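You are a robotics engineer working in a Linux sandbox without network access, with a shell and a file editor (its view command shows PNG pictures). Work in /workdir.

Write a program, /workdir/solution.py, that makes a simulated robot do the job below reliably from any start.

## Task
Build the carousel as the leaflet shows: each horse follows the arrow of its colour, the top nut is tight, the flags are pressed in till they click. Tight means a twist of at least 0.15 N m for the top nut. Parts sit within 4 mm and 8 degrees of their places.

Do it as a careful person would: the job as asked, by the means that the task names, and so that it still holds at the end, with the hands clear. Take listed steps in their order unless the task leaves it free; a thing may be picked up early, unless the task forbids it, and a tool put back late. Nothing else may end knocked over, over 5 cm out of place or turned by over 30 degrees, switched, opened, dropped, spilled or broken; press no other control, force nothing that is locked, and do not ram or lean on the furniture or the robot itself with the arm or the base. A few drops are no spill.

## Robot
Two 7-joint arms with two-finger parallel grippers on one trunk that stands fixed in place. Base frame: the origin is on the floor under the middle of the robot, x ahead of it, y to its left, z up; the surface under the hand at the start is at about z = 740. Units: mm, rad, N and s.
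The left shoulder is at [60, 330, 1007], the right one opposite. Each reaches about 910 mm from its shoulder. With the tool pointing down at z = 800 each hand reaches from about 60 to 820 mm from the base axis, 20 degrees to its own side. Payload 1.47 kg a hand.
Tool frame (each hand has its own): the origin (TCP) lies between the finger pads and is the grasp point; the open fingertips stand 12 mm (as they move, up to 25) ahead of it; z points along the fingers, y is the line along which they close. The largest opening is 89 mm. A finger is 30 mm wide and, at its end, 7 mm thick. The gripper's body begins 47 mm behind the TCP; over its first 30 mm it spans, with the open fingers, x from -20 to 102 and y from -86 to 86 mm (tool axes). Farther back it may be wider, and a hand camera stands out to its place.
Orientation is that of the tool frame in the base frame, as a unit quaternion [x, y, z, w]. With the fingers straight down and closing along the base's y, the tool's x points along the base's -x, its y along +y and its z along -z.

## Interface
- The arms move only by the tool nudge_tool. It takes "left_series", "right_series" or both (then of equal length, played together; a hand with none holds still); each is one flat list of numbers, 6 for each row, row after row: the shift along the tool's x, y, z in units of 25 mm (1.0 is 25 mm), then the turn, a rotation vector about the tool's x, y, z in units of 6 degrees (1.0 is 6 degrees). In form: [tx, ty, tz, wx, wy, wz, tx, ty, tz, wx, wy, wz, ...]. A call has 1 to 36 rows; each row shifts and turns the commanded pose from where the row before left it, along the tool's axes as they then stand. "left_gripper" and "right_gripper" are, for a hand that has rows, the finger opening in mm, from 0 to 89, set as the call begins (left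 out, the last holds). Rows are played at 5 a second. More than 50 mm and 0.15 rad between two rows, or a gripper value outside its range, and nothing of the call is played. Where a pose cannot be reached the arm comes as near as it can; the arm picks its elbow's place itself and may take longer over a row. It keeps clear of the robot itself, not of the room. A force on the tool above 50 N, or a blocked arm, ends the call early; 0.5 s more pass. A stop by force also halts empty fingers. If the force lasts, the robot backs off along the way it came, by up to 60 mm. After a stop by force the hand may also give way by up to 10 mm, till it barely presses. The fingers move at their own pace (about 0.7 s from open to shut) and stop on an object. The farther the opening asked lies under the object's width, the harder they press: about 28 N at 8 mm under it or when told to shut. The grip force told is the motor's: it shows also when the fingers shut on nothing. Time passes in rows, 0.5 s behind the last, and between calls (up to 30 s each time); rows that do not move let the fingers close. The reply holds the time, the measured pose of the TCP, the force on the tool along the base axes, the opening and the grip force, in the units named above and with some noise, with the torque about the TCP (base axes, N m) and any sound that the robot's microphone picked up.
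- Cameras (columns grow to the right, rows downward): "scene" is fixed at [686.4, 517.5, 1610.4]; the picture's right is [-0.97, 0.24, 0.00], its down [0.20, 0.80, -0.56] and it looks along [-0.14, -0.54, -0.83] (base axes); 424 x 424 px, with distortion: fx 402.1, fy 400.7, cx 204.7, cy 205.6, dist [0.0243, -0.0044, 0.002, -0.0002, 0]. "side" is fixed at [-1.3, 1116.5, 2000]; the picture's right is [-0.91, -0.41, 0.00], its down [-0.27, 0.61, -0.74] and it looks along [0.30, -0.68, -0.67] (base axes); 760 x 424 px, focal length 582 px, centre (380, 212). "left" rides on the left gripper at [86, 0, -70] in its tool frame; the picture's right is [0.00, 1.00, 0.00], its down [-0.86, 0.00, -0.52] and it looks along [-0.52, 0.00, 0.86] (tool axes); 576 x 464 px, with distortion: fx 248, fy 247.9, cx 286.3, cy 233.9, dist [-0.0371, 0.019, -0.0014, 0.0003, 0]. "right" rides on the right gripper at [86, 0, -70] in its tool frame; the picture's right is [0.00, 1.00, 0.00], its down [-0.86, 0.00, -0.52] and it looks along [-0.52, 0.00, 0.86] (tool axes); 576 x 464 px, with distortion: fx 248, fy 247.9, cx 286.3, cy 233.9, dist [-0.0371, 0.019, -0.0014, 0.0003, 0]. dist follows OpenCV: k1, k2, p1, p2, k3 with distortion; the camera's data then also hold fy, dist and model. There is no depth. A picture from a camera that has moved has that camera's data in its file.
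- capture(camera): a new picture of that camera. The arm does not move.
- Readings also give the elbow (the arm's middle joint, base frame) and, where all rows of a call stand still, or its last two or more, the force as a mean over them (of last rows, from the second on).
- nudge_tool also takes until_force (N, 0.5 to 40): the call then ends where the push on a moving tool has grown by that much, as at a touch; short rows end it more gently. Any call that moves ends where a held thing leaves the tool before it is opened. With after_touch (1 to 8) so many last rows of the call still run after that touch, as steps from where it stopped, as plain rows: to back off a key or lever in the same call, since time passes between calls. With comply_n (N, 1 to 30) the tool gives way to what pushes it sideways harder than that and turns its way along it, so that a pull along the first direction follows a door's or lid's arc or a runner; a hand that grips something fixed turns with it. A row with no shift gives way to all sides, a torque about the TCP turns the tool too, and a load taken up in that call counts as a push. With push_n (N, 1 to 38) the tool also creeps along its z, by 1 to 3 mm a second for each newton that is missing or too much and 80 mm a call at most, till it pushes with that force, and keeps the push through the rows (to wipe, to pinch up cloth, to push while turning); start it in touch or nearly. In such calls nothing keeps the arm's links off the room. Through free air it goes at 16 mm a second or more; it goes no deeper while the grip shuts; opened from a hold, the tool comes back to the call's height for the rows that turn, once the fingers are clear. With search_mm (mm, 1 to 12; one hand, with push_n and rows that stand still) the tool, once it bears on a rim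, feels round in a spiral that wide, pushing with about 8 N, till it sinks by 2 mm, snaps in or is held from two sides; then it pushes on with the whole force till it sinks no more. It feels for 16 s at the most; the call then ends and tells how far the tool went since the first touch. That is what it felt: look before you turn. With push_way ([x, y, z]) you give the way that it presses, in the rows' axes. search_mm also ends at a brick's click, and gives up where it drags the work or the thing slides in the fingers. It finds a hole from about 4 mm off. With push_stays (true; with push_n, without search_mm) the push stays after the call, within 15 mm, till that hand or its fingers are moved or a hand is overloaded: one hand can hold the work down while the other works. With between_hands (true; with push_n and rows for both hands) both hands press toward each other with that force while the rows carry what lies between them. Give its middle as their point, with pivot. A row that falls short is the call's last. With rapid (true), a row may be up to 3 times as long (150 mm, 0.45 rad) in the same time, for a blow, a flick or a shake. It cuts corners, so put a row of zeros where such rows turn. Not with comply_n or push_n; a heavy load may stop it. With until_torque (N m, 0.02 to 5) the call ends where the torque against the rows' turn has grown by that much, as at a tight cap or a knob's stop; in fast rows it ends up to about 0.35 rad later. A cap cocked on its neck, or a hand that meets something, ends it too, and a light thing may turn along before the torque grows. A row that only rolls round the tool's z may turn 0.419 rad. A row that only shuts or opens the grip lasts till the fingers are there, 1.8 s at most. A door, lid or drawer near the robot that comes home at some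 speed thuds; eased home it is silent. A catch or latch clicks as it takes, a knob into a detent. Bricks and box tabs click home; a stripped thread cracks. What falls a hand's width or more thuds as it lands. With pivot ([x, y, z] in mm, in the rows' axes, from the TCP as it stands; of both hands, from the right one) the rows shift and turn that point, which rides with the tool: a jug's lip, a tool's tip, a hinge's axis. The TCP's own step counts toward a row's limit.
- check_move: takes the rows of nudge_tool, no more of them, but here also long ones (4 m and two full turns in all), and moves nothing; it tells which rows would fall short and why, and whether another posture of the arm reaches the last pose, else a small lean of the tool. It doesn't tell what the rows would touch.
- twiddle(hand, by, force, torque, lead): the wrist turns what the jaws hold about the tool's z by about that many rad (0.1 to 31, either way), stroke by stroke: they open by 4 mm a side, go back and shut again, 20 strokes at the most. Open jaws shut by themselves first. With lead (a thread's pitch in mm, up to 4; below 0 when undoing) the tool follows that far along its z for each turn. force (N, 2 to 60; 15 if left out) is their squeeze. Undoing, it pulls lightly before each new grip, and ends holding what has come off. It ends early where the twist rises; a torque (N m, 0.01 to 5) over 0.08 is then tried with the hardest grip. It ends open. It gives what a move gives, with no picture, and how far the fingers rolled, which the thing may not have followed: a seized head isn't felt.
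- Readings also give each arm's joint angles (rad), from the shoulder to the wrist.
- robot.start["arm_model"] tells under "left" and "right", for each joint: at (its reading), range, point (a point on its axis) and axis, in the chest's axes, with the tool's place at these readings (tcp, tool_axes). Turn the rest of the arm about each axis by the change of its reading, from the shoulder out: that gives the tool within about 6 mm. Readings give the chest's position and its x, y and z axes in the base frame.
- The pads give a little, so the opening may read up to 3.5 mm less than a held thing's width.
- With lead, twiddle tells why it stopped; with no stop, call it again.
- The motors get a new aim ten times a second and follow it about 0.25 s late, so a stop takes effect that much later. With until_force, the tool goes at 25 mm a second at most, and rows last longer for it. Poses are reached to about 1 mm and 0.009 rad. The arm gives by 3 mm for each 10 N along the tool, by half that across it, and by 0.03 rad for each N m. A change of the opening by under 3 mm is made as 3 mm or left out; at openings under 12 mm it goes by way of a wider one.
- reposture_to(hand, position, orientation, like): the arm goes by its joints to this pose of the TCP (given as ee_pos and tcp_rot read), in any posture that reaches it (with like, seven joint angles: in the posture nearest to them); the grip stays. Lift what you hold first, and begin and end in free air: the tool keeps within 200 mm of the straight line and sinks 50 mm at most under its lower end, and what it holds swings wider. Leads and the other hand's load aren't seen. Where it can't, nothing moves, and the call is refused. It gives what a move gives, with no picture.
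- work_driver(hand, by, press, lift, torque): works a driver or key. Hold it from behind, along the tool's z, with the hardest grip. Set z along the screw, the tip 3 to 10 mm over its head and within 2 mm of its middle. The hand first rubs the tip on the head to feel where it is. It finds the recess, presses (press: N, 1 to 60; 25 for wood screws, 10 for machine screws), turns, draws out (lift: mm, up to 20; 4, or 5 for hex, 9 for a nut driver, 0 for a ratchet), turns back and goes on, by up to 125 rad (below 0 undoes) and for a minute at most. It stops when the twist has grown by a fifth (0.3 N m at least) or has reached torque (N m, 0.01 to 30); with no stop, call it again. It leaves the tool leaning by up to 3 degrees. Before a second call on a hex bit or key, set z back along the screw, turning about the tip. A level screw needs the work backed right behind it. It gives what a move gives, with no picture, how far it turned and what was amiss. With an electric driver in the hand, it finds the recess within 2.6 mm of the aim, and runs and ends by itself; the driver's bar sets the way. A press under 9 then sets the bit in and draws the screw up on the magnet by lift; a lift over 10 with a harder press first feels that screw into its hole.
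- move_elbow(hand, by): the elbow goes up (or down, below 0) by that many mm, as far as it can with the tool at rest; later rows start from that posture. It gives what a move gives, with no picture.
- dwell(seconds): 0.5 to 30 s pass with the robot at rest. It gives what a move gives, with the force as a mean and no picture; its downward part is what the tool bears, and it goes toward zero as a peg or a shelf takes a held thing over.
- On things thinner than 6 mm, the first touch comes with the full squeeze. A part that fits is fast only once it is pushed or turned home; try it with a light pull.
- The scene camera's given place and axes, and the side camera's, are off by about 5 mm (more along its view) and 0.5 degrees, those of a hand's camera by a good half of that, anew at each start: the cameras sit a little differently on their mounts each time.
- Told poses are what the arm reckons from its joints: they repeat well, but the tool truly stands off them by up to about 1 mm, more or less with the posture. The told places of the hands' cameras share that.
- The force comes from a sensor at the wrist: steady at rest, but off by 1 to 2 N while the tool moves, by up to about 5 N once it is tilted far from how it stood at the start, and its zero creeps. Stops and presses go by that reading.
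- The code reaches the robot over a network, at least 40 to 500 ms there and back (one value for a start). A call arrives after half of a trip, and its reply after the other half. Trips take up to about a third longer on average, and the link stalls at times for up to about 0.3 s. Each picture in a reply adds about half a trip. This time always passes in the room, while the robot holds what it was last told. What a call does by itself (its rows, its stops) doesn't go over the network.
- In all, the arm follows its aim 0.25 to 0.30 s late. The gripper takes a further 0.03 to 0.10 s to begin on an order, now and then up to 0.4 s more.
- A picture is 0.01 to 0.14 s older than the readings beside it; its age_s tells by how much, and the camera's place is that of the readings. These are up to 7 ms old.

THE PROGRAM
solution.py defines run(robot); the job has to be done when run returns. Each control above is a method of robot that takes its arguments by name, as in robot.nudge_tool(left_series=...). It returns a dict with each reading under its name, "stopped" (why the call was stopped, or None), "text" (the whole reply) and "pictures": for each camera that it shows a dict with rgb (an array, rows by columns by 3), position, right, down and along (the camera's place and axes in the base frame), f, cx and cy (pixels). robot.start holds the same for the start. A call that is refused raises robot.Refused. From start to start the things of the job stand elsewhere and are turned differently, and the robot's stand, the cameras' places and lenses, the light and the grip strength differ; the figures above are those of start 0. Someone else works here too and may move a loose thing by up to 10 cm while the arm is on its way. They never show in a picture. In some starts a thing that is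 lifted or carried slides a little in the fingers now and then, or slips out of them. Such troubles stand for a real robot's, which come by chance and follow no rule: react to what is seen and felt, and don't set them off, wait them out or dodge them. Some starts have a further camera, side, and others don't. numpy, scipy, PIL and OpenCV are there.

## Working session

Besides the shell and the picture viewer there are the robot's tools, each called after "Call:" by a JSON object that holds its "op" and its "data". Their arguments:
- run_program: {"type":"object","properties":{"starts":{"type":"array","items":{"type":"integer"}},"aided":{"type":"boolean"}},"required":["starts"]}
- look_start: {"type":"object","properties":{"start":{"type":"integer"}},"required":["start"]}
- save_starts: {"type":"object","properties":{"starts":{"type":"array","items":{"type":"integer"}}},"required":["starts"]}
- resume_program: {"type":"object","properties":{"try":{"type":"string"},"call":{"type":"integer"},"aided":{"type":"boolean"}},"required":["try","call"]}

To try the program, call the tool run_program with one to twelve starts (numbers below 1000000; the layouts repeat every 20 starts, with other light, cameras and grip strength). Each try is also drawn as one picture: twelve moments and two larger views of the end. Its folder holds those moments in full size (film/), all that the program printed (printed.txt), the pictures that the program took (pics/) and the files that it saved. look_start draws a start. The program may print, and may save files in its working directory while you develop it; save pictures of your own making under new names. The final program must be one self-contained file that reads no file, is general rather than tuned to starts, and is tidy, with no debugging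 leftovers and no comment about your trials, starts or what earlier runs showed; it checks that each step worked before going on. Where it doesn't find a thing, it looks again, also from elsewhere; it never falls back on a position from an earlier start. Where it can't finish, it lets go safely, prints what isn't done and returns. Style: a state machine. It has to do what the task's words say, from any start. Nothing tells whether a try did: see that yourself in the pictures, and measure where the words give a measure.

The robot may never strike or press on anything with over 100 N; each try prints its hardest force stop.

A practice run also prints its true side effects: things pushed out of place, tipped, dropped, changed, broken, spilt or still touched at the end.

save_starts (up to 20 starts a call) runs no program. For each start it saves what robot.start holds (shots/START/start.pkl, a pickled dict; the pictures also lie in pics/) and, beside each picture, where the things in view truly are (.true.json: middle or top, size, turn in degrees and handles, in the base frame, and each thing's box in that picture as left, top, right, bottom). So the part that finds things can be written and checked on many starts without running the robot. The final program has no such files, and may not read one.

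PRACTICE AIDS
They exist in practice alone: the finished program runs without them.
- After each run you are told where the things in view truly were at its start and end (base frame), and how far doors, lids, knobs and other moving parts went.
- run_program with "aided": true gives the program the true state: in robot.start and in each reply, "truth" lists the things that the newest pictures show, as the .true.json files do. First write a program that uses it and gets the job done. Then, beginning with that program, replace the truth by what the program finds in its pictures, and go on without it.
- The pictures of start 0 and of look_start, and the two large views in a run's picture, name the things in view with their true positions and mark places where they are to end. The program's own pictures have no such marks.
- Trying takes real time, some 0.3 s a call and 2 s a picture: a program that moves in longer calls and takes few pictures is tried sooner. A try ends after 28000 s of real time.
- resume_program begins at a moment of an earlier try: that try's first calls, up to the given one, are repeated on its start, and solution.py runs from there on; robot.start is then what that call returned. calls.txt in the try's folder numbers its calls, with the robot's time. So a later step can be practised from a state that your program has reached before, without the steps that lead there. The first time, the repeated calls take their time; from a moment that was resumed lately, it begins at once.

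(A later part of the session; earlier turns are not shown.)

```bash
cd /workdir; cat src/a_vision2.py; cat src/b_arm.py
```

```text
# ---------------------------------------------------------------- finding a part that has fallen

UNSEEN = 0.35


def disk(size):
    return cv2.getStructuringElement(cv2.MORPH_ELLIPSE, (int(size) | 1,) * 2)


def standing_out(image, size):
    """What is left of a map without its areas wider than size."""
    return image - cv2.morphologyEx(cv2.blur(image, (3, 3)), cv2.MORPH_OPEN, disk(size))


class Hull:
    """Finds a part in any attitude, by how much of its colours it explains in several views.

    Poses are handled in swarms: their turns, and the places of the part's middle."""

    def __init__(self, part, known):
        self.part, self.known, self.sights = part, known, []
        self.random = np.random.default_rng(0)
        self.middle = np.concatenate([points for _, points in part.solid]).mean(0)
        self.samples = [self.random.permutation(points) - self.middle for _, points in part.solid]

    def add(self, view, place):
        """Takes in a view of a place, but for what the fingers and the known parts may hide in it."""
        hidden = view.maps["dark"]
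        for other, pose in self.known:
            for colour, points in other.solid:
                mask = np.zeros_like(hidden)
                columns, rows = np.clip(view.project(apply(pose, points)), 0, np.array(mask.shape[::-1]) - 1).T
                mask[rows.astype(int), columns.astype(int)] = 1
                hidden = np.maximum(hidden, cv2.dilate(mask, disk(7)) * cv2.dilate(view.maps[colour], disk(5)))
        scale, images = view.focal[0] / np.linalg.norm(view.eye - place), []
        for colour, _ in self.part.solid:
            image = view.maps[colour]
            if colour == "stripe":
                image = image * cv2.dilate(cv2.erode(view.maps["red"], disk(3)), disk(0.6 * self.part.radius * scale + 6))
            elif colour == "gold" and self.part.slender:
                image = ramp(standing_out(view.maps["warmth"], 15 * scale), 0.03, 0.2)
            elif self.part.slender:
                image = standing_out(image, 36 * scale)
            images.append(((image - UNSEEN) * (1 - hidden)).astype(np.float32))
        self.sights.append((view, images))

    def shown(self, turns, middles, blur, count):
        """For each colour and view: the view, the pixels of that many points and their evidence."""
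        for group, samples in enumerate(self.samples):
            points = middles[:, None] + samples[:count] @ turns.as_matrix().transpose(0, 2, 1)
            for view, images in self.sights:
                pixels = view.project(points)
                values = view.sample(cv2.GaussianBlur(images[group], (0, 0), blur), pixels)
                yield view, pixels, np.where(points[..., 2] > TABLE - 2, values, -UNSEEN)

    def share(self, turns, middles, blur, count=50):
        """For each pose: how well the views show its points in their colours, from 0 to 1."""
        means = [values.mean(1) + UNSEEN for _, _, values in self.shown(turns, middles, blur, count)]
        means = np.reshape(means, (len(self.samples), len(self.sights), -1)).mean(1)
        return np.prod(np.maximum(means, 1e-3), axis=0) ** (1 / len(means))

    def area(self, turns, middles, blur):
        """For each pose: the evidence summed over its silhouettes, each small cell of them counted once."""
        total = np.zeros(len(middles))
        for view, pixels, values in self.shown(turns, middles, blur, 400):
            sizes = view.focal[0] * self.part.grain / ((middles - view.eye) @ view.camera[:3, 2])
            cells = ((pixels - pixels[:, :1]) / sizes[:, None, None] + 0.5) // 1 % 48 @ [1, 48]
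            cells = cells.astype(int) + 48 * 48 * np.arange(len(middles))[:, None]
            total += np.sum(values / np.bincount(cells.ravel())[cells], axis=1)
        return total

    def anneal(self, rate, turns, middles, steps, brood):
        """Lets the best poses breed, in ever smaller steps. Gives the best rating and the last parents."""
        swing = np.r_[[2.4 / max(self.part.height, 2 * self.part.radius)] * 2, 0.16]
        for step in steps:
            parents = self.random.integers(len(middles), size=brood)
            sizes = step * self.random.uniform(0.1, 1, (brood, 1))
            turns = turns[parents] * Rotation.from_rotvec(self.random.normal(size=(brood, 3)) * sizes * swing)
            middles = middles[parents] + self.random.normal(size=(brood, 3)) * sizes
            values = rate(turns, middles, 0.3 + 0.3 * step)
            best = np.argsort(-values)[:brood // 25]
            turns, middles = turns[best], middles[best]
        return values.max(), turns, middles

    def best(self, guesses):
        """The best pose about these (turn, middle), whatever their roll, after its share."""
        rolls = Rotation.from_rotvec(np.linspace(0, 2 * np.pi, 25)[:, None] * UP)
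        found = []
        for turn, middle in guesses:
            middles = np.tile(middle, (len(rolls), 1))
            kept = np.argsort(-self.area(turn * rolls, middles, 1.2))[:8]
            found.append(self.anneal(self.area, (turn * rolls)[kept], middles[kept], (3, 2.5, 2, 1.5, 1), 200))
        _, turns, middles = max(found, key=lambda item: item[0] * (item[1][0].apply(UP)[2] > -0.75))
        _, turns, middles = self.anneal(self.area, turns, middles, np.geomspace(1.5, 0.4, 6), 200)
        pose = frame(middles.mean(0))
        pose[:3, :3] = turns[0].as_matrix()
        return float(self.share(turns, middles, 0.5, 400).mean()), pose @ frame(-self.middle)

    def refine(self, pose, either_end=False):
        turn, middle = Rotation.from_matrix(pose[:3, :3]), apply(pose, self.middle)
        flips = (0, 180) if either_end else (0,)
        return self.best([(turn * Rotation.from_euler("x", flip, degrees=True), middle) for flip in flips])

    def find(self, place, shoulders):
        """The best pose within some 200 mm of a place and within an arm's length, after its share."""
        cells = block((-200, 200), (-200, 200), (0, 140), 4) + np.r_[place[:2], TABLE + 2]
        cells = cells[np.min([np.hypot(*(cells - shoulder).T[:2]) for shoulder in shoulders], axis=0) < 725]
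        odds = np.mean([view.sample(images[0], view.project(cells)) for view, images in self.sights], axis=0)
        odds = np.maximum(odds + 0.2, 1e-3).astype(float) ** 5
        odds *= np.exp(-np.sum((cells - place)[:, :2] ** 2, axis=1) / 130 ** 2)
        angles = self.random.uniform((0, -25, 0), (360, 125, 360), (40000, 3))
        turns = Rotation.from_euler("ZYZ", np.maximum(angles, 0), degrees=True)
        inner = self.random.choice(self.samples[0], len(turns))
        middles = self.random.choice(cells, len(turns), p=odds / odds.sum()) - turns.apply(inner)
        values, axes, found = self.share(turns, middles, 2.0, 25), turns.apply(UP), []
        for _ in range(14):
            lead = np.argmax(values)
            alike = (np.linalg.norm(middles - middles[lead], axis=1) < 30) & (axes @ axes[lead] > 0.7)
            best = np.argsort(-values * alike)[:12]
            found.append(self.anneal(self.share, turns[best], middles[best], (5, 3.5, 2.5), 500))
            values[alike] = 0
        found.sort(key=lambda item: -item[0])
        return self.best([(turns[0], middles[0]) for _, turns, middles in found[:5]])


def trued(part, pose):
    """The pose set upright or level, where the views cannot tell it from that."""
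    middle, axis = apply(pose, part.points.mean(0)), pose[:3, 2]
    for rest in (UP, polar(1, bearing(axis))):
        if axis @ rest > np.cos(np.arctan2(5, max(part.height / 2, part.radius))):
            return frame(middle) @ turned(np.degrees(np.cross(axis, rest))) @ frame(-middle) @ pose
    return pose


def lowest(part, pose):
    return min(apply(pose, part.points)[:, 2].min() - 0.3, pose[2, 3])


def standing(pose):
    return pose[2, 2] > np.cos(np.radians(1))


# ---------------------------------------------------------------- the arms

FINGERS, PALM = 24.7, 47.0
CRUISE, HIGH, SPAN = 1000.0, 1080.0, 645.0


class Trouble(Exception):
    """Something that the job cannot go on from."""


class Slipped(Exception):
    """The part has left the fingers."""


def upright(position, facing):
    """The tool pointing straight down, with its camera toward that bearing."""
    return frame(position, facing) @ np.diag([1.0, -1.0, -1.0, 1.0])


class Link:
    """Calls the robot and keeps its newest readings."""

    def __init__(self, robot):
        self.robot, self.readings = robot, dict(robot.start)

    def call(self, control, **arguments):
        reply = getattr(self.robot, control)(**arguments)
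        self.readings.update(reply)
        return reply


class Arm:
    """One arm with its gripper and camera. aim is the pose that it was last told."""

    def __init__(self, link, side):
        self.link, self.side, self.outward = link, side, 1 if side == "left" else -1
        start = link.robot.start
        model, chest = start["arm_model"][side], np.array(start["chest position"])
        self.zero, self.limits = np.array(model["at"]), np.array(model["range"])
        self.pivots, self.axes = np.array(model["point"]) + chest, np.array(model["axis"])
        self.axes /= np.linalg.norm(self.axes, axis=1, keepdims=True)
        self.shoulder = self.pivots[0]
        self.tool = frame(np.array(model["tcp"]) + chest)
        self.tool[:3, :3] = Rotation.from_matrix(np.array(model["tool_axes"]).T).as_matrix()
        self.wrist = np.sign(self.axes[6] @ self.tool[:3, 2])
        self.mount, self.cast, self.offset = np.zeros(6), np.zeros(2), np.zeros(3)
        self.aim, self.home = self.pose, upright((370, 400 * self.outward, CRUISE), 90 * self.outward)
        picture = start["pictures"][side]
        self.lever = (picture["position"] - self.aim[:3, 3]) @ camera_axes(picture)

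    def reading(self, name):
        return np.array(self.link.readings[f"{self.side}_{name}"], float)

    @property
    def pose(self):
        pose = frame(self.reading("ee_pos") - self.offset)
        pose[:3, :3] = Rotation.from_quat(self.reading("tcp_rot")).as_matrix()
        return pose

    def look(self):
        """A new view. The camera is placed by the tool's readings, so that the two always agree."""
        picture = self.link.call("capture", camera=self.side)["pictures"][self.side]
        position = self.pose[:3, 3] + camera_axes(picture) @ self.lever
        return View({**picture, "position": position}, self.mount, self.cast)

    def forward(self, joints):
        """The tool's pose and the elbow's place at these joint angles."""
        links = np.eye(4)
        turns = Rotation.from_rotvec(self.axes * (joints - self.zero)[:, None]).as_matrix()
        for index, (turn, pivot) in enumerate(zip(turns, self.pivots)):
            if index == 3:
                elbow = apply(links, pivot)
            joint = frame(pivot - turn @ pivot)
            joint[:3, :3] = turn
            links = links @ joint
        return links @ self.tool, elbow

    def posture(self, pose, near=None):
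        """Joint angles that reach a pose with the elbow up and hardly swung aside, or None."""
        heading = bearing(pose[:3, 3] - self.shoulder)
        aside = polar(1, heading + 90)

        def errors(joints):
            reached, elbow = self.forward(joints)
            turn = Rotation.from_matrix(reached[:3, :3] @ pose[:3, :3].T).as_rotvec()
            return np.r_[(reached - pose)[:3, 3] / 100, turn, (elbow - self.shoulder) @ aside / 20000]

        forearm = -2.0 * pose[:3, 2] @ aside
        found = []
        for roll in (-2.0, 2.0):
            seed = [np.radians(heading) * self.axes[0, 2], 0.3, 0, 1.9, forearm, 1.2, roll]
            result = least_squares(errors, seed, bounds=(self.limits + [0.15, -0.15]).T, max_nfev=80)
            if np.linalg.norm(result.fun[:6]) < 0.003 and result.x[5] > 0.3:
                swing = abs(result.fun[6]) * 20000
                found.append((swing + (0 if near is None else 10 * abs(result.x[6] - near[6])), result.x))
        return min(found, key=lambda item: item[0])[1] if found else None

    def jump(self, pose, near=None):
        """Goes by the joints, through free air. Tells whether it could."""
        joints = self.posture(pose, near)
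        if joints is None:
            return False
        try:
            self.link.call("reposture_to", hand=self.side, position=(pose[:3, 3] + self.offset).tolist(),
                           orientation=Rotation.from_matrix(pose[:3, :3]).as_quat().tolist(), like=joints.tolist())
        except self.link.robot.Refused:
            return False
        arrived = not self.link.readings["stopped"]
        self.aim = pose if arrived else self.pose
        return arrived

    def rows(self, poses, pace, spin):
        rows, last = [], self.aim
        for pose in poses:
            turn = Rotation.from_matrix(last[:3, :3].T @ pose[:3, :3]).as_rotvec(degrees=True)
            shift = (pose - last)[:3, 3]
            count = int(np.ceil(max(np.linalg.norm(shift) / pace, np.linalg.norm(turn) / spin, 1) - 1e-6))
            for index in range(count):
                axes = (last @ turned(turn * index / count))[:3, :3]
                rows.append(np.r_[shift @ axes / 25, turn / 6] / count)
            last = pose
        return rows

    def move(self, *poses, pace=40.0, spin=8.0, opening=None, **options):
        """Goes straight through the poses, pace mm and spin degrees a row. Gives why it stopped, or None."""
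        rows, self.aim = self.rows(poses, pace, spin), poses[-1]
        if opening is not None:
            options[f"{self.side}_gripper"] = float(opening)
        for first in range(0, len(rows), 36):
            series = {f"{self.side}_series": np.concatenate(rows[first:first + 36]).tolist()}
            reply = self.link.call("nudge_tool", **series, **options)
            stopped = reply["stopped"] or ("out of reach" if "out of reach" in reply["text"] else None)
            if stopped:
                break
        if stopped or np.linalg.norm((self.pose - self.aim)[:3, 3]) > 4:
            self.aim = self.pose
        if stopped and "left the tool" in stopped:
            raise Slipped
        return stopped

    def press(self, force, rows=5, **options):
        """Pushes with that force where the tool stands. Gives the reply's text."""
        self.move(*[self.aim] * rows, push_n=force, **options)
        self.aim = self.pose
        return self.link.readings["text"]

    def lift(self, height, **options):
        return self.move(shifted(self.aim, height * UP), **options)

    def grip(self, opening):
        self.move(self.aim, self.aim, opening=opening)
        return float(self.reading("opening"))

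    def trim(self, pose, point):
        """Takes out the level error that the joints leave at a point of the tool's frame."""
        for _ in range(2):
            left = apply(pose, point) - apply(self.pose, point)
            if np.hypot(*left[:2]) < 0.4:
                break
            self.move(shifted(self.aim, left * [0.6, 0.6, 0]))

    def roll_room(self, way):
        """How many degrees the wrist can still roll about the tool's z, that way."""
        return np.degrees(self.limits[6, 1] - 0.2 - way * self.wrist * self.reading("joint angles")[6])

    def screw(self, angle, sink=0.0, spin=22.0, **options):
        """Rolls about the tool's z and goes along it by sink. Gives why it stopped, or None."""
        shares = np.linspace(0, 1, int(abs(angle) / spin) + 2)[1:]
        return self.move(*[self.aim @ frame((0, 0, sink * s), angle * s) for s in shares], spin=spin, **options)

    def roll_to(self, pose):
        """The turn about the vertical that leads to a pose within the wrist's range."""
        joints = self.posture(pose, self.reading("joint angles"))
        short = wrap(yaw_of(pose) - yaw_of(self.aim))
        if joints is None:
            return short
        swing = wrap(bearing(pose[:3, 3] - self.shoulder) - bearing(self.aim[:3, 3] - self.shoulder))
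        rough = swing - self.wrist * np.degrees(joints[6] - self.reading("joint angles")[6])
        return rough + wrap(short - rough)

    def sweep(self, pose, by=(), **options):
        """Goes to a pose by way of these points, rolling evenly as it goes."""
        corners = np.array([self.aim[:3, 3], *by, pose[:3, 3]])
        lengths = np.r_[0, np.cumsum(np.linalg.norm(np.diff(corners, axis=0), axis=1) + 1e-6)]
        roll = self.roll_to(pose)
        shares = np.linspace(0, 1, int(max(lengths[-1] / 32, abs(roll) / 7.5)) + 2)[1:]
        path = []
        for share in shares:
            point = [np.interp(share * lengths[-1], lengths, column) for column in corners.T]
            path.append(shifted(pose, point - pose[:3, 3], (share - 1) * roll * UP))
        return self.move(*path, **options)

    def above(self, pose, top=CRUISE):
        """The nearest pose at that height that the arm reaches."""
        out = min(apart(pose, self.shoulder), SPAN + 0.55 * (CRUISE - top))
        spot = np.r_[self.shoulder[:2], top] + polar(out, bearing(pose[:3, 3] - self.shoulder))
        return shifted(pose, spot - pose[:3, 3])

    def reaches(self, pose, top=CRUISE):
        """Tells whether the arm gets to a pose from that height, without flipping its wrist or nearing the other arm."""
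        wrist = apply(pose, -300 * UP)
        if apart(wrist, self.shoulder) > 750 or apart(wrist, self.home[:3, 3] * [1, -1, 1]) < 190:
            return False
        low = self.posture(pose)
        high = None if low is None else self.posture(self.above(pose, top))
        return high is not None and np.abs(high - low)[4:].max() < 1.0

    def rise(self, top=CRUISE):
        if self.aim[2, 3] < top - 45:
            self.move(self.above(self.aim, top))

    def travel(self, pose, opening=None, top=CRUISE):
        """Goes up, across by the joints, and down to the pose. Tells whether it could."""
        self.rise(top)
        high = pose if pose[2, 3] >= top - 45 else self.above(pose, top)
        if not self.jump(high) and (lean_of(pose) + lean_of(self.aim) > 30 or self.sweep(high)):
            return False
        if high is not pose:
            self.move(pose, opening=opening)
        return True

    def look_round(self, place, height=975.0, turn=0.0, wider=0.0):
        """Views of a place from four sides."""
        ahead = bearing(place - self.shoulder)
        middle = self.shoulder + polar(min(apart(place, self.shoulder) - 8, SPAN - 15), ahead)
        for quarter, tilt in enumerate((15, -10, 0, -10)):
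            facing = ahead + (210 + 90 * quarter + turn) * self.outward
            spot = middle + polar(20 + 2 * tilt + wider, facing) + polar(25, facing - 90)
            pose = self.above(upright(spot, facing) @ turned((0, -tilt, 0)), height)
            if self.travel(pose):
                yield self.look()

    def park(self):
        if apart(self.aim, self.home) > 20:
            self.travel(self.home)


# ---------------------------------------------------------------- room for the hand

Pinch = namedtuple("Pinch", "merit tool way width opening rights arm", defaults=[None])


@lru_cache
def hand(opening):
    """Points throughout the gripper, its camera and the wrist, in the tool's frame."""
    gap = opening / 2
    finger = np.concatenate([block((-15, 15), (gap, gap + 7), (11, FINGERS)),
                             block((-15, 15), (gap, gap + 14), (-45, 11), 6),
                             block((-8, 8), (gap, gap + 34), (-50, -22), 8),
                             block((-8, 8), (gap, gap + 52), (-72, -33), 8)])
    return np.concatenate([finger, finger * [1, -1, 1], block((-24, 37), (-53, 53), (-85, -43), 9),
                           block((37, 115), (-17, 17), (-125, -63), 9), block((-60, 45), (-45, 45), (-280, -79), 14),
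                           spun([(120, -330), (120, -280)], 15)])


class Relief:
    """The heights of the things on the table, each widened by a margin."""
    CELL, SIZE = 2.0, 700

    def __init__(self, points, floor, margin):
        heights = np.full((self.SIZE, self.SIZE), floor, np.float32)
        np.maximum.at(heights, self.cells(points), points[:, 2])
        self.floor, self.heights = floor, cv2.dilate(heights, disk(2 * margin / self.CELL))

    def cells(self, points):
        return tuple(np.clip(points[:, :2] / self.CELL + [0, self.SIZE / 2], 0, self.SIZE - 1).astype(int).T)

    def room(self, pose, points):
        """How far these points of a pose could sink."""
        points = apply(pose, points)
        return float(np.min(points[:, 2] - self.heights[self.cells(points)]))

    @cached_property
    def openness(self):
        """For each cell amid the things: how far it lies from them and from their outer bounds."""
        taken = (self.heights > self.floor + 2).astype(np.uint8)
        amid = cv2.fillConvexPoly(np.zeros_like(taken), cv2.convexHull(cv2.findNonZero(taken)), 1)
        return cv2.distanceTransform(amid - taken, cv2.DIST_L2, 5) * self.CELL

    def clearings(self):
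        """Free places on the floor, the widest first."""
        free = self.openness.copy()
        while free.max() > 30:
            row, column = np.unravel_index(np.argmax(free), free.shape)
            yield np.array([row * self.CELL, (column - self.SIZE / 2) * self.CELL, self.floor])
            cv2.circle(free, (int(column), int(row)), int(40 / self.CELL), 0, -1)

    def gain(self, points, shift):
        """Rates a shift of these points: by how much in the open they end, and how many run into a thing."""
        path = (points + step for step in line(0 * shift, shift, int(np.linalg.norm(shift) / 10) + 1)[1:])
        blocked = max(np.mean(moved[:, 2] < self.heights[self.cells(moved)] - 3) for moved in path)
        return self.openness[self.cells(points + shift)].mean() - 200 * blocked - 0.03 * np.linalg.norm(shift)


def stands(homes):
    """Points on the dowels and racks of these parts; a rack runs on to the next part in line."""
    points = []
    for (part, home), (other, place) in product(homes, repeat=2):
        x, y, _ = np.abs(apply(np.linalg.inv(home), place[:3, 3]))
        if home is place or (part.slender and type(other) is type(part) and 3 * y < x < 100):
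            points += [apply(home, part.stand) + share * (place - home)[:3, 3] for share in (0, 1 / 3, 2 / 3)]
    return np.concatenate(points)


def square_turns(part, pose):
    """The tool's attitudes that shut the fingers square to the part's axis, with the angle between the two."""
    flats = [0, 90, 180, 270] if isinstance(part, Horse) else []
    for roll, angle in product(flats + list(bearing(pose[2, :3]) + np.arange(0, 360, 30)), range(-135, 136, 15)):
        axes = pose @ upright((0, 0, 0), roll) @ turned((0, angle, 0))
        if axes[2, 2] < -0.47 and abs(axes[2, 1]) < 0.42:
            yield axes, angle if roll in flats or not flats else None


def level_turns(pose):
    """The tool's attitudes that shut the fingers level, however the part lies; it may turn between them."""
    for facing, tilt in product(range(0, 360, 10), range(-60, 61, 15)):
        yield upright(pose[:3, 3], facing) @ turned((0, tilt, 0)), None


def rights(part, angle, body):
    """Tells whether a pinch at that angle to the part's axis lets it be stood up or, if slender, be passed on.

    body holds the hand's points in the part's frame."""
    if part.slender:
        return 90 <= abs(angle) <= 120 and body[np.hypot(*body.T[:2]) < 45, 2].max() < part.hold - FINGERS - 2.3
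    return abs(angle) <= 60 and body[:, 2].min() > 4 - 0.8 * part.foot


def pinches(part, pose, turns, tight, wide):
    """The ways to take a part with the tool in these attitudes, the best first.

    tight and wide are the relief with a small and with a large margin."""
    points, found = apply(pose, part.points[::3]), []
    for axes, angle in turns:
        way, options = UP - axes[2, 1] * axes[:3, 1], []
        for (height, width), inset, edge in product(part.pinches, (2.3, 4, 7, 12), (0, -6, 6, -11, 11)):
            tool = shifted(axes, height * pose[:3, 2]) @ frame((edge, 0, inset - FINGERS))
            x, y, z = np.concatenate([apply(np.linalg.inv(tool), points - back * way) for back in (0, 10, 20, 30)]).T
            between = np.r_[y[(np.abs(x) < 16.5) & (z < FINGERS + 1.5)], -width / 2, width / 2]
            square = np.abs(between).max() < width / 2 + 1.5
            if not square:
                tool, width = tool @ frame((0, (between.max() + between.min()) / 2, 0)), round(np.ptp(between))
            for play in (14, 7) if width < 75 and z.min() > 7 - PALM else ():
                body = hand(width + play)
                if all(tight.room(shifted(tool, back * way), body) > 0 for back in (0, 10, 20, 30)):
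                    good = square and angle is not None and rights(part, angle, apply(np.linalg.inv(pose) @ tool, body))
                    merit = (20 * good + 8 * square + 4 * (wide.room(tool, body) > 0) + 0.1 * play - 0.02 * abs(edge)
                             + 0.5 * min(inset, 15 - abs(edge), 7) - 8 * abs(axes[2, 1]) - lean_of(tool) ** 2 / 1500
                             - (angle ** 2 / 1500 if good and not part.slender else 0.05 * width))
                    options.append(Pinch(merit, tool, way, width, width + play, good))
                    break
        found += sorted(options, key=lambda pinch: -pinch.merit)[:1]
    return sorted(found, key=lambda pinch: -pinch.merit)
```

```bash
cd /workdir; sed -n 1,400p src/c_job.py
```

```text
# ---------------------------------------------------------------- the job

State = Enum("State", "CALIBRATE NEXT SURVEY APPROACH GRASP CARRY AIM INSERT TIGHTEN RELEASE CHECK "
                      "RECOVER PICK_UP SET_DOWN HAND_OVER DRAG FINISH")

TOUCH = 3.5
SNUG, FIRM = 0.18, 0.25
PITCH = 1.25
MEETING = (420.0, 0.0, 960.0)


class Step:
    """A part and its seat on the base.

    mouth is the height at which it first meets its mate, gap the height over that from which it is
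    aimed, and facing the camera's bearing against the part's x (None if any will do). home is where the
    part stood at first, felt tells that it was felt to go home, and missed lists pinches that failed."""

    def __init__(self, part, seat, mouth=BASE.ROD, gap=12.0, facing=None):
        self.part, self.seat, self.mouth, self.gap, self.facing = part, seat, mouth, gap, facing
        self.on_rod, self.top = facing is None, CRUISE if part in (NUT, FLAG) else HIGH
        self.arm = self.home = None
        self.tries, self.felt, self.missed = Counter(), False, []

    def count(self, action, limit):
        """Counts a try at an action, and gives up beyond the limit."""
        self.tries[action] += 1
        if self.tries[action] > limit:
            raise Trouble(f"cannot {action} the {self.part.name}")
        return self.tries[action]


def leaflet(arrows):
    """The steps in the leaflet's order, for these arrows by their angle on the base."""
    ring = (240, 300, 0, 60, 120, 180)
    steps = [Step(COLUMN, frame())]
    for angle in ring:
        colour, way = arrows[angle]
        seat = frame(polar(BASE.RING, angle, -BASE.SOCKET), angle + 90 * way)
        steps.append(Step(HORSES[colour], seat, mouth=0.0, gap=33.0, facing=-90 * way))
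    canopy = COLUMN.height + DISC.THICK
    steps += [Step(DISC, frame(COLUMN.height * UP)), Step(ROOF, frame(canopy * UP)),
              Step(NUT, frame((canopy + ROOF.height) * UP))]
    for angle in ring:
        seat = frame(polar(DISC.RING, angle, canopy - FLAG.PEG), -90)
        steps.append(Step(FLAG, seat, mouth=canopy, gap=14.0, facing=180))
    return steps


def spots(centre, reach, z, pitch):
    """Level grid points about a centre, listed block by block."""
    points = grid(reach, int(2 * reach / pitch) + 1) + np.r_[centre[:2], z]
    return points[np.argsort(points[:, :2] // 36 @ [100, 1], kind="stable")]


def sightings(view, part, z, pitch=3.0):
    """Where a view shows a part standing at that height, best first."""
    ahead = view.eye + view.camera[:3, 2] * [120, 120, 0]
    points = spots(ahead, 260, z, pitch)
    points = points[view.faces(points + 0.5 * part.height * UP)]
    return search(view, part, points, part.least) if len(points) else []


class Job:
    """base is the carousel's pose, marker the part by which it is seen, loose the parts still to fit, and
    stands the racks that they came on. found is the pose of the part in work before it is gripped,
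    taken how it lay in the tool's frame when it was gripped, and grip how it lies now."""

    def __init__(self, robot):
        self.link = Link(robot)
        self.arms = [Arm(self.link, side) for side in ("right", "left")]
        self.base, self.marker = None, (BASE, frame())
        self.steps, self.done, self.loose, self.stands = None, [], {}, None
        self.found = self.taken = self.grip = self.rights = None

    def run(self, state=State.CALIBRATE):
        try:
            while state is not State.FINISH:
                try:
                    state = getattr(self, state.name.lower())()
                except Slipped:
                    state = State.RECOVER
        except (Trouble, self.link.robot.Refused) as trouble:
            print("Stopped:", trouble)
            self.let_go()
        for arm in self.arms:
            arm.park()
        undone = ["the whole carousel"] if self.steps is None else [step.part.name for step in self.steps]
        print("Not done: " + ", ".join(undone) if undone else "The carousel is built.")

    # ------------------------------------------------------------ what the states share

    @property
    def step(self):
        return self.steps[0]

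    @property
    def board(self):
        return self.base[2, 3] - BASE.HEIGHT

    @property
    def held(self):
        return self.arm.pose @ self.grip

    @property
    def height(self):
        """How far the lower end of the part in hand is over the platform."""
        return (self.held - self.base)[2, 3]

    def use(self, arm):
        for other in self.arms:
            if other is not arm:
                other.park()
        self.arm = arm

    def nearest_arms(self, place):
        return sorted(self.arms, key=lambda arm: apart(place, arm.shoulder))

    def lookouts(self, attempt):
        """Poses from which the arm in use sees its half of the table; others at each attempt."""
        facing = (180, 240, 120, 0)[attempt % 4]
        for ahead, aside in ((520, 240), (650, 170)):
            middle = np.array([ahead, aside * self.arm.outward, 960])
            yield upright(middle + polar(25, facing), facing)

    def seat(self):
        """Where the part in hand belongs, in the nearest of the turns that are all the same."""
        seat = self.base @ self.step.seat
        off = yaw_of(self.held) - yaw_of(seat)
        period = self.step.part.period
        return seat @ frame(yaw=off - wrap(off, period) if period else off)

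    def tool_for(self, height):
        """The tool's pose that holds the part over its seat, its end at that height over the platform."""
        return shifted(self.seat(), (height - self.step.seat[2, 3]) * UP) @ np.linalg.inv(self.grip)

    def check_hold(self):
        if self.arm.reading("opening") < 2:
            raise Slipped

    def locate(self, view):
        """Measures the carousel's pose anew. Tells whether the view allowed it."""
        part, seat = self.marker
        expected = self.base @ seat
        doubt = (3, 3, 0, 0, 0, 2)
        pose, agreeing = fit(view, part.outline, expected, doubt)
        guesses = [climb([view], part, expected, 12, 15)[1]] + [shifted(expected, shift) for shift in grid(3, 2)]
        if agreeing < 60:
            far = search(view, part, spots(expected[:3, 3], 130, expected[2, 3], 5), part.least)
            guesses += [guess for _, guess in far[:1]]
        for guess in guesses:
            other, count = fit(view, part.outline, guess, doubt)
            if count > 1.1 * agreeing + 5:
                pose, agreeing = other, count
        if agreeing < 35:
            return False
        turn = wrap(yaw_of(pose) - yaw_of(expected), part.period)
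        self.base = frame(pose[:3, 3], yaw_of(expected) + turn) @ np.linalg.inv(seat)
        return True

    def measure_grip(self, view):
        """Measures how the part lies in the fingers, where it may have slid or swung."""
        part, tool = self.step.part, self.arm.pose
        pinch = tool @ frame((0, 0, FINGERS - 12))
        best = 10
        for slide in range(0, 24, 4):
            for swing in (0, -3, 3, -6, 6) if part.slender else (0,):
                guess = pinch @ turned((0, swing, 0)) @ frame((0, 0, slide + 12 - FINGERS)) @ self.taken
                doubt = (1, 1, 1.5 if slide else 0.3, 0.7, 0.7, 0.5 if part.slender else 3 * bool(part.period))
                pose, agreeing = fit(view, part.outline, guess, doubt, pivot=pinch[:3, 3])
                worth = agreeing * (0.88 if slide else 1) * (0.85 if swing else 1)
                if worth > best:
                    best, self.grip = worth, np.linalg.inv(tool) @ pose

    def sight(self, view, near, swing=180):
        """The pose of the step's part at or about a place, or None."""
        part = self.step.part
        value, pose = climb([view], part, near, 10, swing)
        if value < part.least:
            others = search(view, part, spots(near[:3, 3], 120, near[2, 3], 3), part.least)
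            others = [other for _, other in others if apart(other, self.base) > BASE.RADIUS
                      and all(apart(other, twin) > 15 for twin in self.loose[part])]
            if not others:
                return None
            pose = others[0]
        doubt = (1, 1, 0, 0, 0, 5 * bool(swing)) if part.slender else (2, 2, 0.5, 0, 0, 5 * bool(part.period))
        return fit(view, part.outline, pose, doubt)[0]

    def tool_at(self, pose):
        """The tool's pose for taking the step's part where it stands."""
        part = self.step.part
        if self.step.on_rod:
            facing = -90 * self.step.arm.outward
            if part is COLUMN:
                facing += wrap(yaw_of(pose) + 7.5 - facing, 15)
        else:
            facing = yaw_of(pose) + self.step.facing
        return upright(apply(pose, (part.lead, 0, part.hold)), facing)

    def hover_at(self, pose):
        """The tool's pose for sighting the step's part; a flag is seen from its broad side."""
        part = self.step.part
        hover = shifted(self.tool_at(pose), (part.height + FINGERS - part.hold + 18) * UP)
        if part is FLAG:
            ahead = bearing(pose[:3, 3] - self.step.arm.shoulder)
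            hover = upright(hover[:3, 3], ahead + wrap(yaw_of(pose) + 90 - ahead, 180))
        return hover

    def detour(self, start, end):
        """Points that lead round the carousel's rod instead of over it."""
        axis = self.base[:3, 3]
        radius, begin = 45.0, bearing(start - axis)
        turn = wrap(bearing(end - axis) - begin)
        first, last = (np.degrees(np.arccos(min(1, radius / apart(point, axis)))) for point in (start, end))
        return [np.r_[(axis + polar(radius, begin + np.sign(turn) * angle))[:2], end[2]]
                for angle in np.arange(first, abs(turn) - last, 20)]

    def book(self, pose):
        """Counts the step as done, with its part at that pose."""
        step = self.steps.pop(0)
        self.done.append(step)
        if step.part is DISC:
            self.marker = DISC, np.linalg.inv(self.base) @ pose
            for later in self.steps:
                if later.part is FLAG:
                    later.seat = self.marker[1] @ np.linalg.inv(step.seat) @ later.seat
        return State.NEXT

    def let_go(self):
        """Sets a part that is still in hand down where it came from, and clears the fingers."""
        arm = self.arm
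        with suppress(Slipped, self.link.robot.Refused):
            if self.grip is not None and arm.reading("opening") > 2:
                home = self.found @ np.linalg.inv(self.grip)
                if arm.travel(shifted(home, 60 * UP), top=self.step.top):
                    arm.move(home, pace=5, until_force=TOUCH)
            arm.grip(min(89, arm.reading("opening") + 12))
            arm.lift(40, pace=10)

    # ------------------------------------------------------------ what the states share when a part has gone astray

    def surroundings(self):
        """The parts that are where they should be, each with its pose."""
        return ([(BASE, self.base)] + [(step.part, self.base @ step.seat) for step in self.done]
                + [(part, pose) for part, poses in self.loose.items() for pose in poses])

    def relief(self, floor, margin=2.0):
        points = [apply(pose, part.points) for part, pose in self.surroundings()]
        return Relief(np.concatenate(points + [self.stands]), min(floor, self.board), margin)

    def hunt(self, place):
        """The pose of the step's part, looked for about a place and then to either side of it, or None."""
        def look_over(middle, **options):
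            self.use(self.nearest_arms(middle)[0])
            self.arm.rise()
            self.arm.grip(89)
            for view in self.arm.look_round(middle, CRUISE - 5, **options):
                hull.add(view, middle)

        for aside in (0, 170, -170):
            hull, middle = Hull(self.step.part, self.surroundings()), np.array([place[0], place[1] + aside, self.board])
            look_over(middle)
            share, pose = hull.find(middle, [arm.shoulder for arm in self.arms])
            if share > 0.42:
                look_over(apply(pose, hull.middle), turn=40, wider=60)
                share, pose = hull.refine(pose, either_end=True)
            if share > 0.5:
                return pose
        return None

    def settled(self, pose):
        """The pose of the step's part, set onto what bears it where the views cannot tell it from that."""
        step, pose = self.step, trued(self.step.part, pose)
        bottom, seat = lowest(step.part, pose), self.base @ step.seat
        rises = [(at - pose)[2, 3] for at in (step.home, seat) if standing(pose) and apart(pose, at) < 5]
        rises = rises or [-self.relief(self.board).room(pose, step.part.points), self.board - bottom, TABLE - bottom]
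        rise = min(rises, key=abs)
        return shifted(pose, rise * UP) if abs(rise) < (12 if standing(pose) else 4.5) else pose

    def ready(self, pose):
        """Tells whether the step's part can be taken at that pose as from its rack."""
        arm, tool = self.step.arm, self.tool_at(pose)
        return (standing(pose) and apart(tool, arm.shoulder) < SPAN + 35 * self.seated(pose)
                and self.relief(pose[2, 3]).room(tool, hand(self.step.part.width + 14)) > 1 and arm.reaches(tool))

    def seated(self, pose):
        seat = self.base @ self.step.seat
        return standing(pose) and apart(pose, seat) < 4.5 and abs((pose - seat)[2, 3]) < 4.5 + 12 * (self.step.part is NUT)

    def plan_pinch(self, pose, rough=False):
        """The best way to take the step's part at a pose, squarely or roughly, or None."""
        step, floor = self.step, lowest(self.step.part, pose)
        turns, margin = (level_turns(pose), 1) if rough else (square_turns(step.part, pose), 2)
        for pinch in pinches(step.part, pose, turns, self.relief(floor, margin), self.relief(floor, 7)):
            if all(np.abs((pinch.tool - other) * [1, 1, 1, 0.02]).max() > 0.15 for other in step.missed):
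                for arm in self.nearest_arms(pose):
                    if arm.reaches(pinch.tool, step.top):
                        wrong_hand = step.part.slender and arm is step.arm
                        return pinch._replace(arm=arm, rights=pinch.rights and not wrong_hand)
        return None

    def lay_downs(self):
        """The tool's poses that stand the part in hand on a free place, or lay it ready for that, or just leave it."""
        part, arm, relief = self.step.part, self.arm, self.relief(self.board, 7)
        angle = np.degrees(np.arctan2(self.grip[0, 2], -self.grip[2, 2]))
        level = angle - np.copysign(90, angle)
        wanted = [level] if part.slender else [angle, level] if self.rights else [level, angle]
        tilts = [(tilt, True) for tilt in wanted if abs(tilt) < 62] + [(np.clip(wanted[0], -40, 40), False)]
        places = [self.step.home[:3, 3]] * (part in (DISC, ROOF)) + list(islice(relief.clearings(), 8))
        turns = sorted(range(-165, 181, 30), key=lambda turn: abs(abs(turn) - 80))
        for (tilt, exact), place, turn in product(tilts, places, turns):
            tool = upright((0, 0, 0), bearing(place - arm.shoulder) + turn * arm.outward) @ turned((0, tilt, 0))
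            pose = tool @ self.grip
            shift = place - np.r_[apply(pose, part.height / 2 * UP)[:2], lowest(part, pose)]
            tool, pose = shifted(tool, shift), shifted(pose, shift)
            slack = 0.8 * part.foot if exact else 15
            roomy = relief.room(tool, hand(part.width + 14)) > -slack and relief.room(pose, part.points) > -2
            if roomy and arm.reaches(tool, self.step.top) and (not exact or self.handy(pose)):
                yield tool

    def handy(self, pose):
        """Tells whether one more grip would do to right the step's part from that pose."""
        if standing(pose):
            return self.ready(pose)
        pinch = self.plan_pinch(pose)
        return pinch is not None and pinch.rights

    def drags(self, attempt):
        """The tool's poses behind or on the part, each with a shift that draws it into the open and an arm for it."""
        part, relief = self.step.part, self.relief(lowest(self.step.part, self.found))
        points = apply(self.found, part.points)
        shifts = [polar(length, heading) for length, heading in product((30, 60, 110, 170), range(0, 360, 10))]
        shifts.sort(key=lambda shift: -relief.gain(points, shift))
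        heights = (part.points[:, 2].mean(), 0.8 * part.height, 0.15 * part.height)
        for shift, height, behind in product(np.roll(shifts[:40], -3 * attempt, 0), heights, (13, 0)):
            near = points[np.hypot(*(points - apply(self.found, height * UP)).T[:2]) < 6]
            start, back = near[near[:, 2] > near[:, 2].max() - 1].mean(0), polar(behind, bearing(-shift))
            if behind:
                start = np.r_[(start + back)[:2], relief.floor + 3]
            path = line(0 * shift, shift - back, int(np.linalg.norm(shift) / 10) + 2)
            for tilt, facing in product((0, 25, -25, 45), range(0, 360, 30)):
                tool = upright(start, facing) @ turned((0, tilt, 0)) @ frame((13 * np.sign(tilt), 0, -FINGERS))
                if all(relief.room(shifted(tool, step), hand(0)) > 0 for step in path):
                    for arm in self.nearest_arms(start):
                        if arm.reaches(tool) and arm.reaches(shifted(tool, path[-1])):
                            yield tool, path[-1], arm

    # ------------------------------------------------------------ the states

    def calibrate(self):
        """Each camera circles the base, to find its own seat, the base and the arrows."""
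        for _ in range(3):
            self.base = None
            views = [self.circle(arm) for arm in self.arms]
            if all(views):
                break
        else:
            raise Trouble("the views of the base do not agree")
        pose = self.base
        arrows = {angle: BASE.arrow(views[-1], pose, angle) for angle in range(0, 360, 60)}
        front = min((angle for angle in arrows if arrows[angle][0] == "pink"),
                    key=lambda angle: abs(wrap(yaw_of(pose) + angle)), default=0)
        self.base = pose @ frame(yaw=front)
        self.steps = leaflet({angle: arrows[(angle + front) % 360] for angle in arrows})
        return State.NEXT

    def circle(self, arm):
        """Takes four views of the base and fits the arm's camera to them. Gives them if they agree."""
        self.use(arm)
        rough = self.find_base() if self.base is None else self.base
        arm.aim, arm.offset = shifted(arm.aim, arm.offset), np.zeros(3)
        views, poses = [], []
        for view in arm.look_round(rough[:3, 3]):
            value, pose = climb([view], BASE, rough, 15, 15)
            if value < BASE.least:
                return None
            if not views:
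                arm.cast = view.cast_at(apply(pose, arc(66, 0, 0, 175, 10)))
            views.append(view)
            poses.append(fit(view, BASE.outline, pose, (5, 5, 5, 0, 0, 3))[0])
        if len(views) < 3:
            return None
        mount, pose, error = calibrate(views, poses)
        if self.base is None:
            self.base = pose
        offset = (pose - self.base)[:3, 3]
        if error > 0.4 or np.linalg.norm(offset) > 6:
            return None
        arm.mount, arm.offset, arm.aim = mount, offset, shifted(arm.aim, -offset)
        for view in views:
            view.remount(mount, -offset)
        return views

    def find_base(self):
        for attempt in range(3):
            middle = upright((540, 60 * self.arm.outward, 985), 180)
            for pose in ([] if attempt else [middle]) + list(self.lookouts(attempt)):
```

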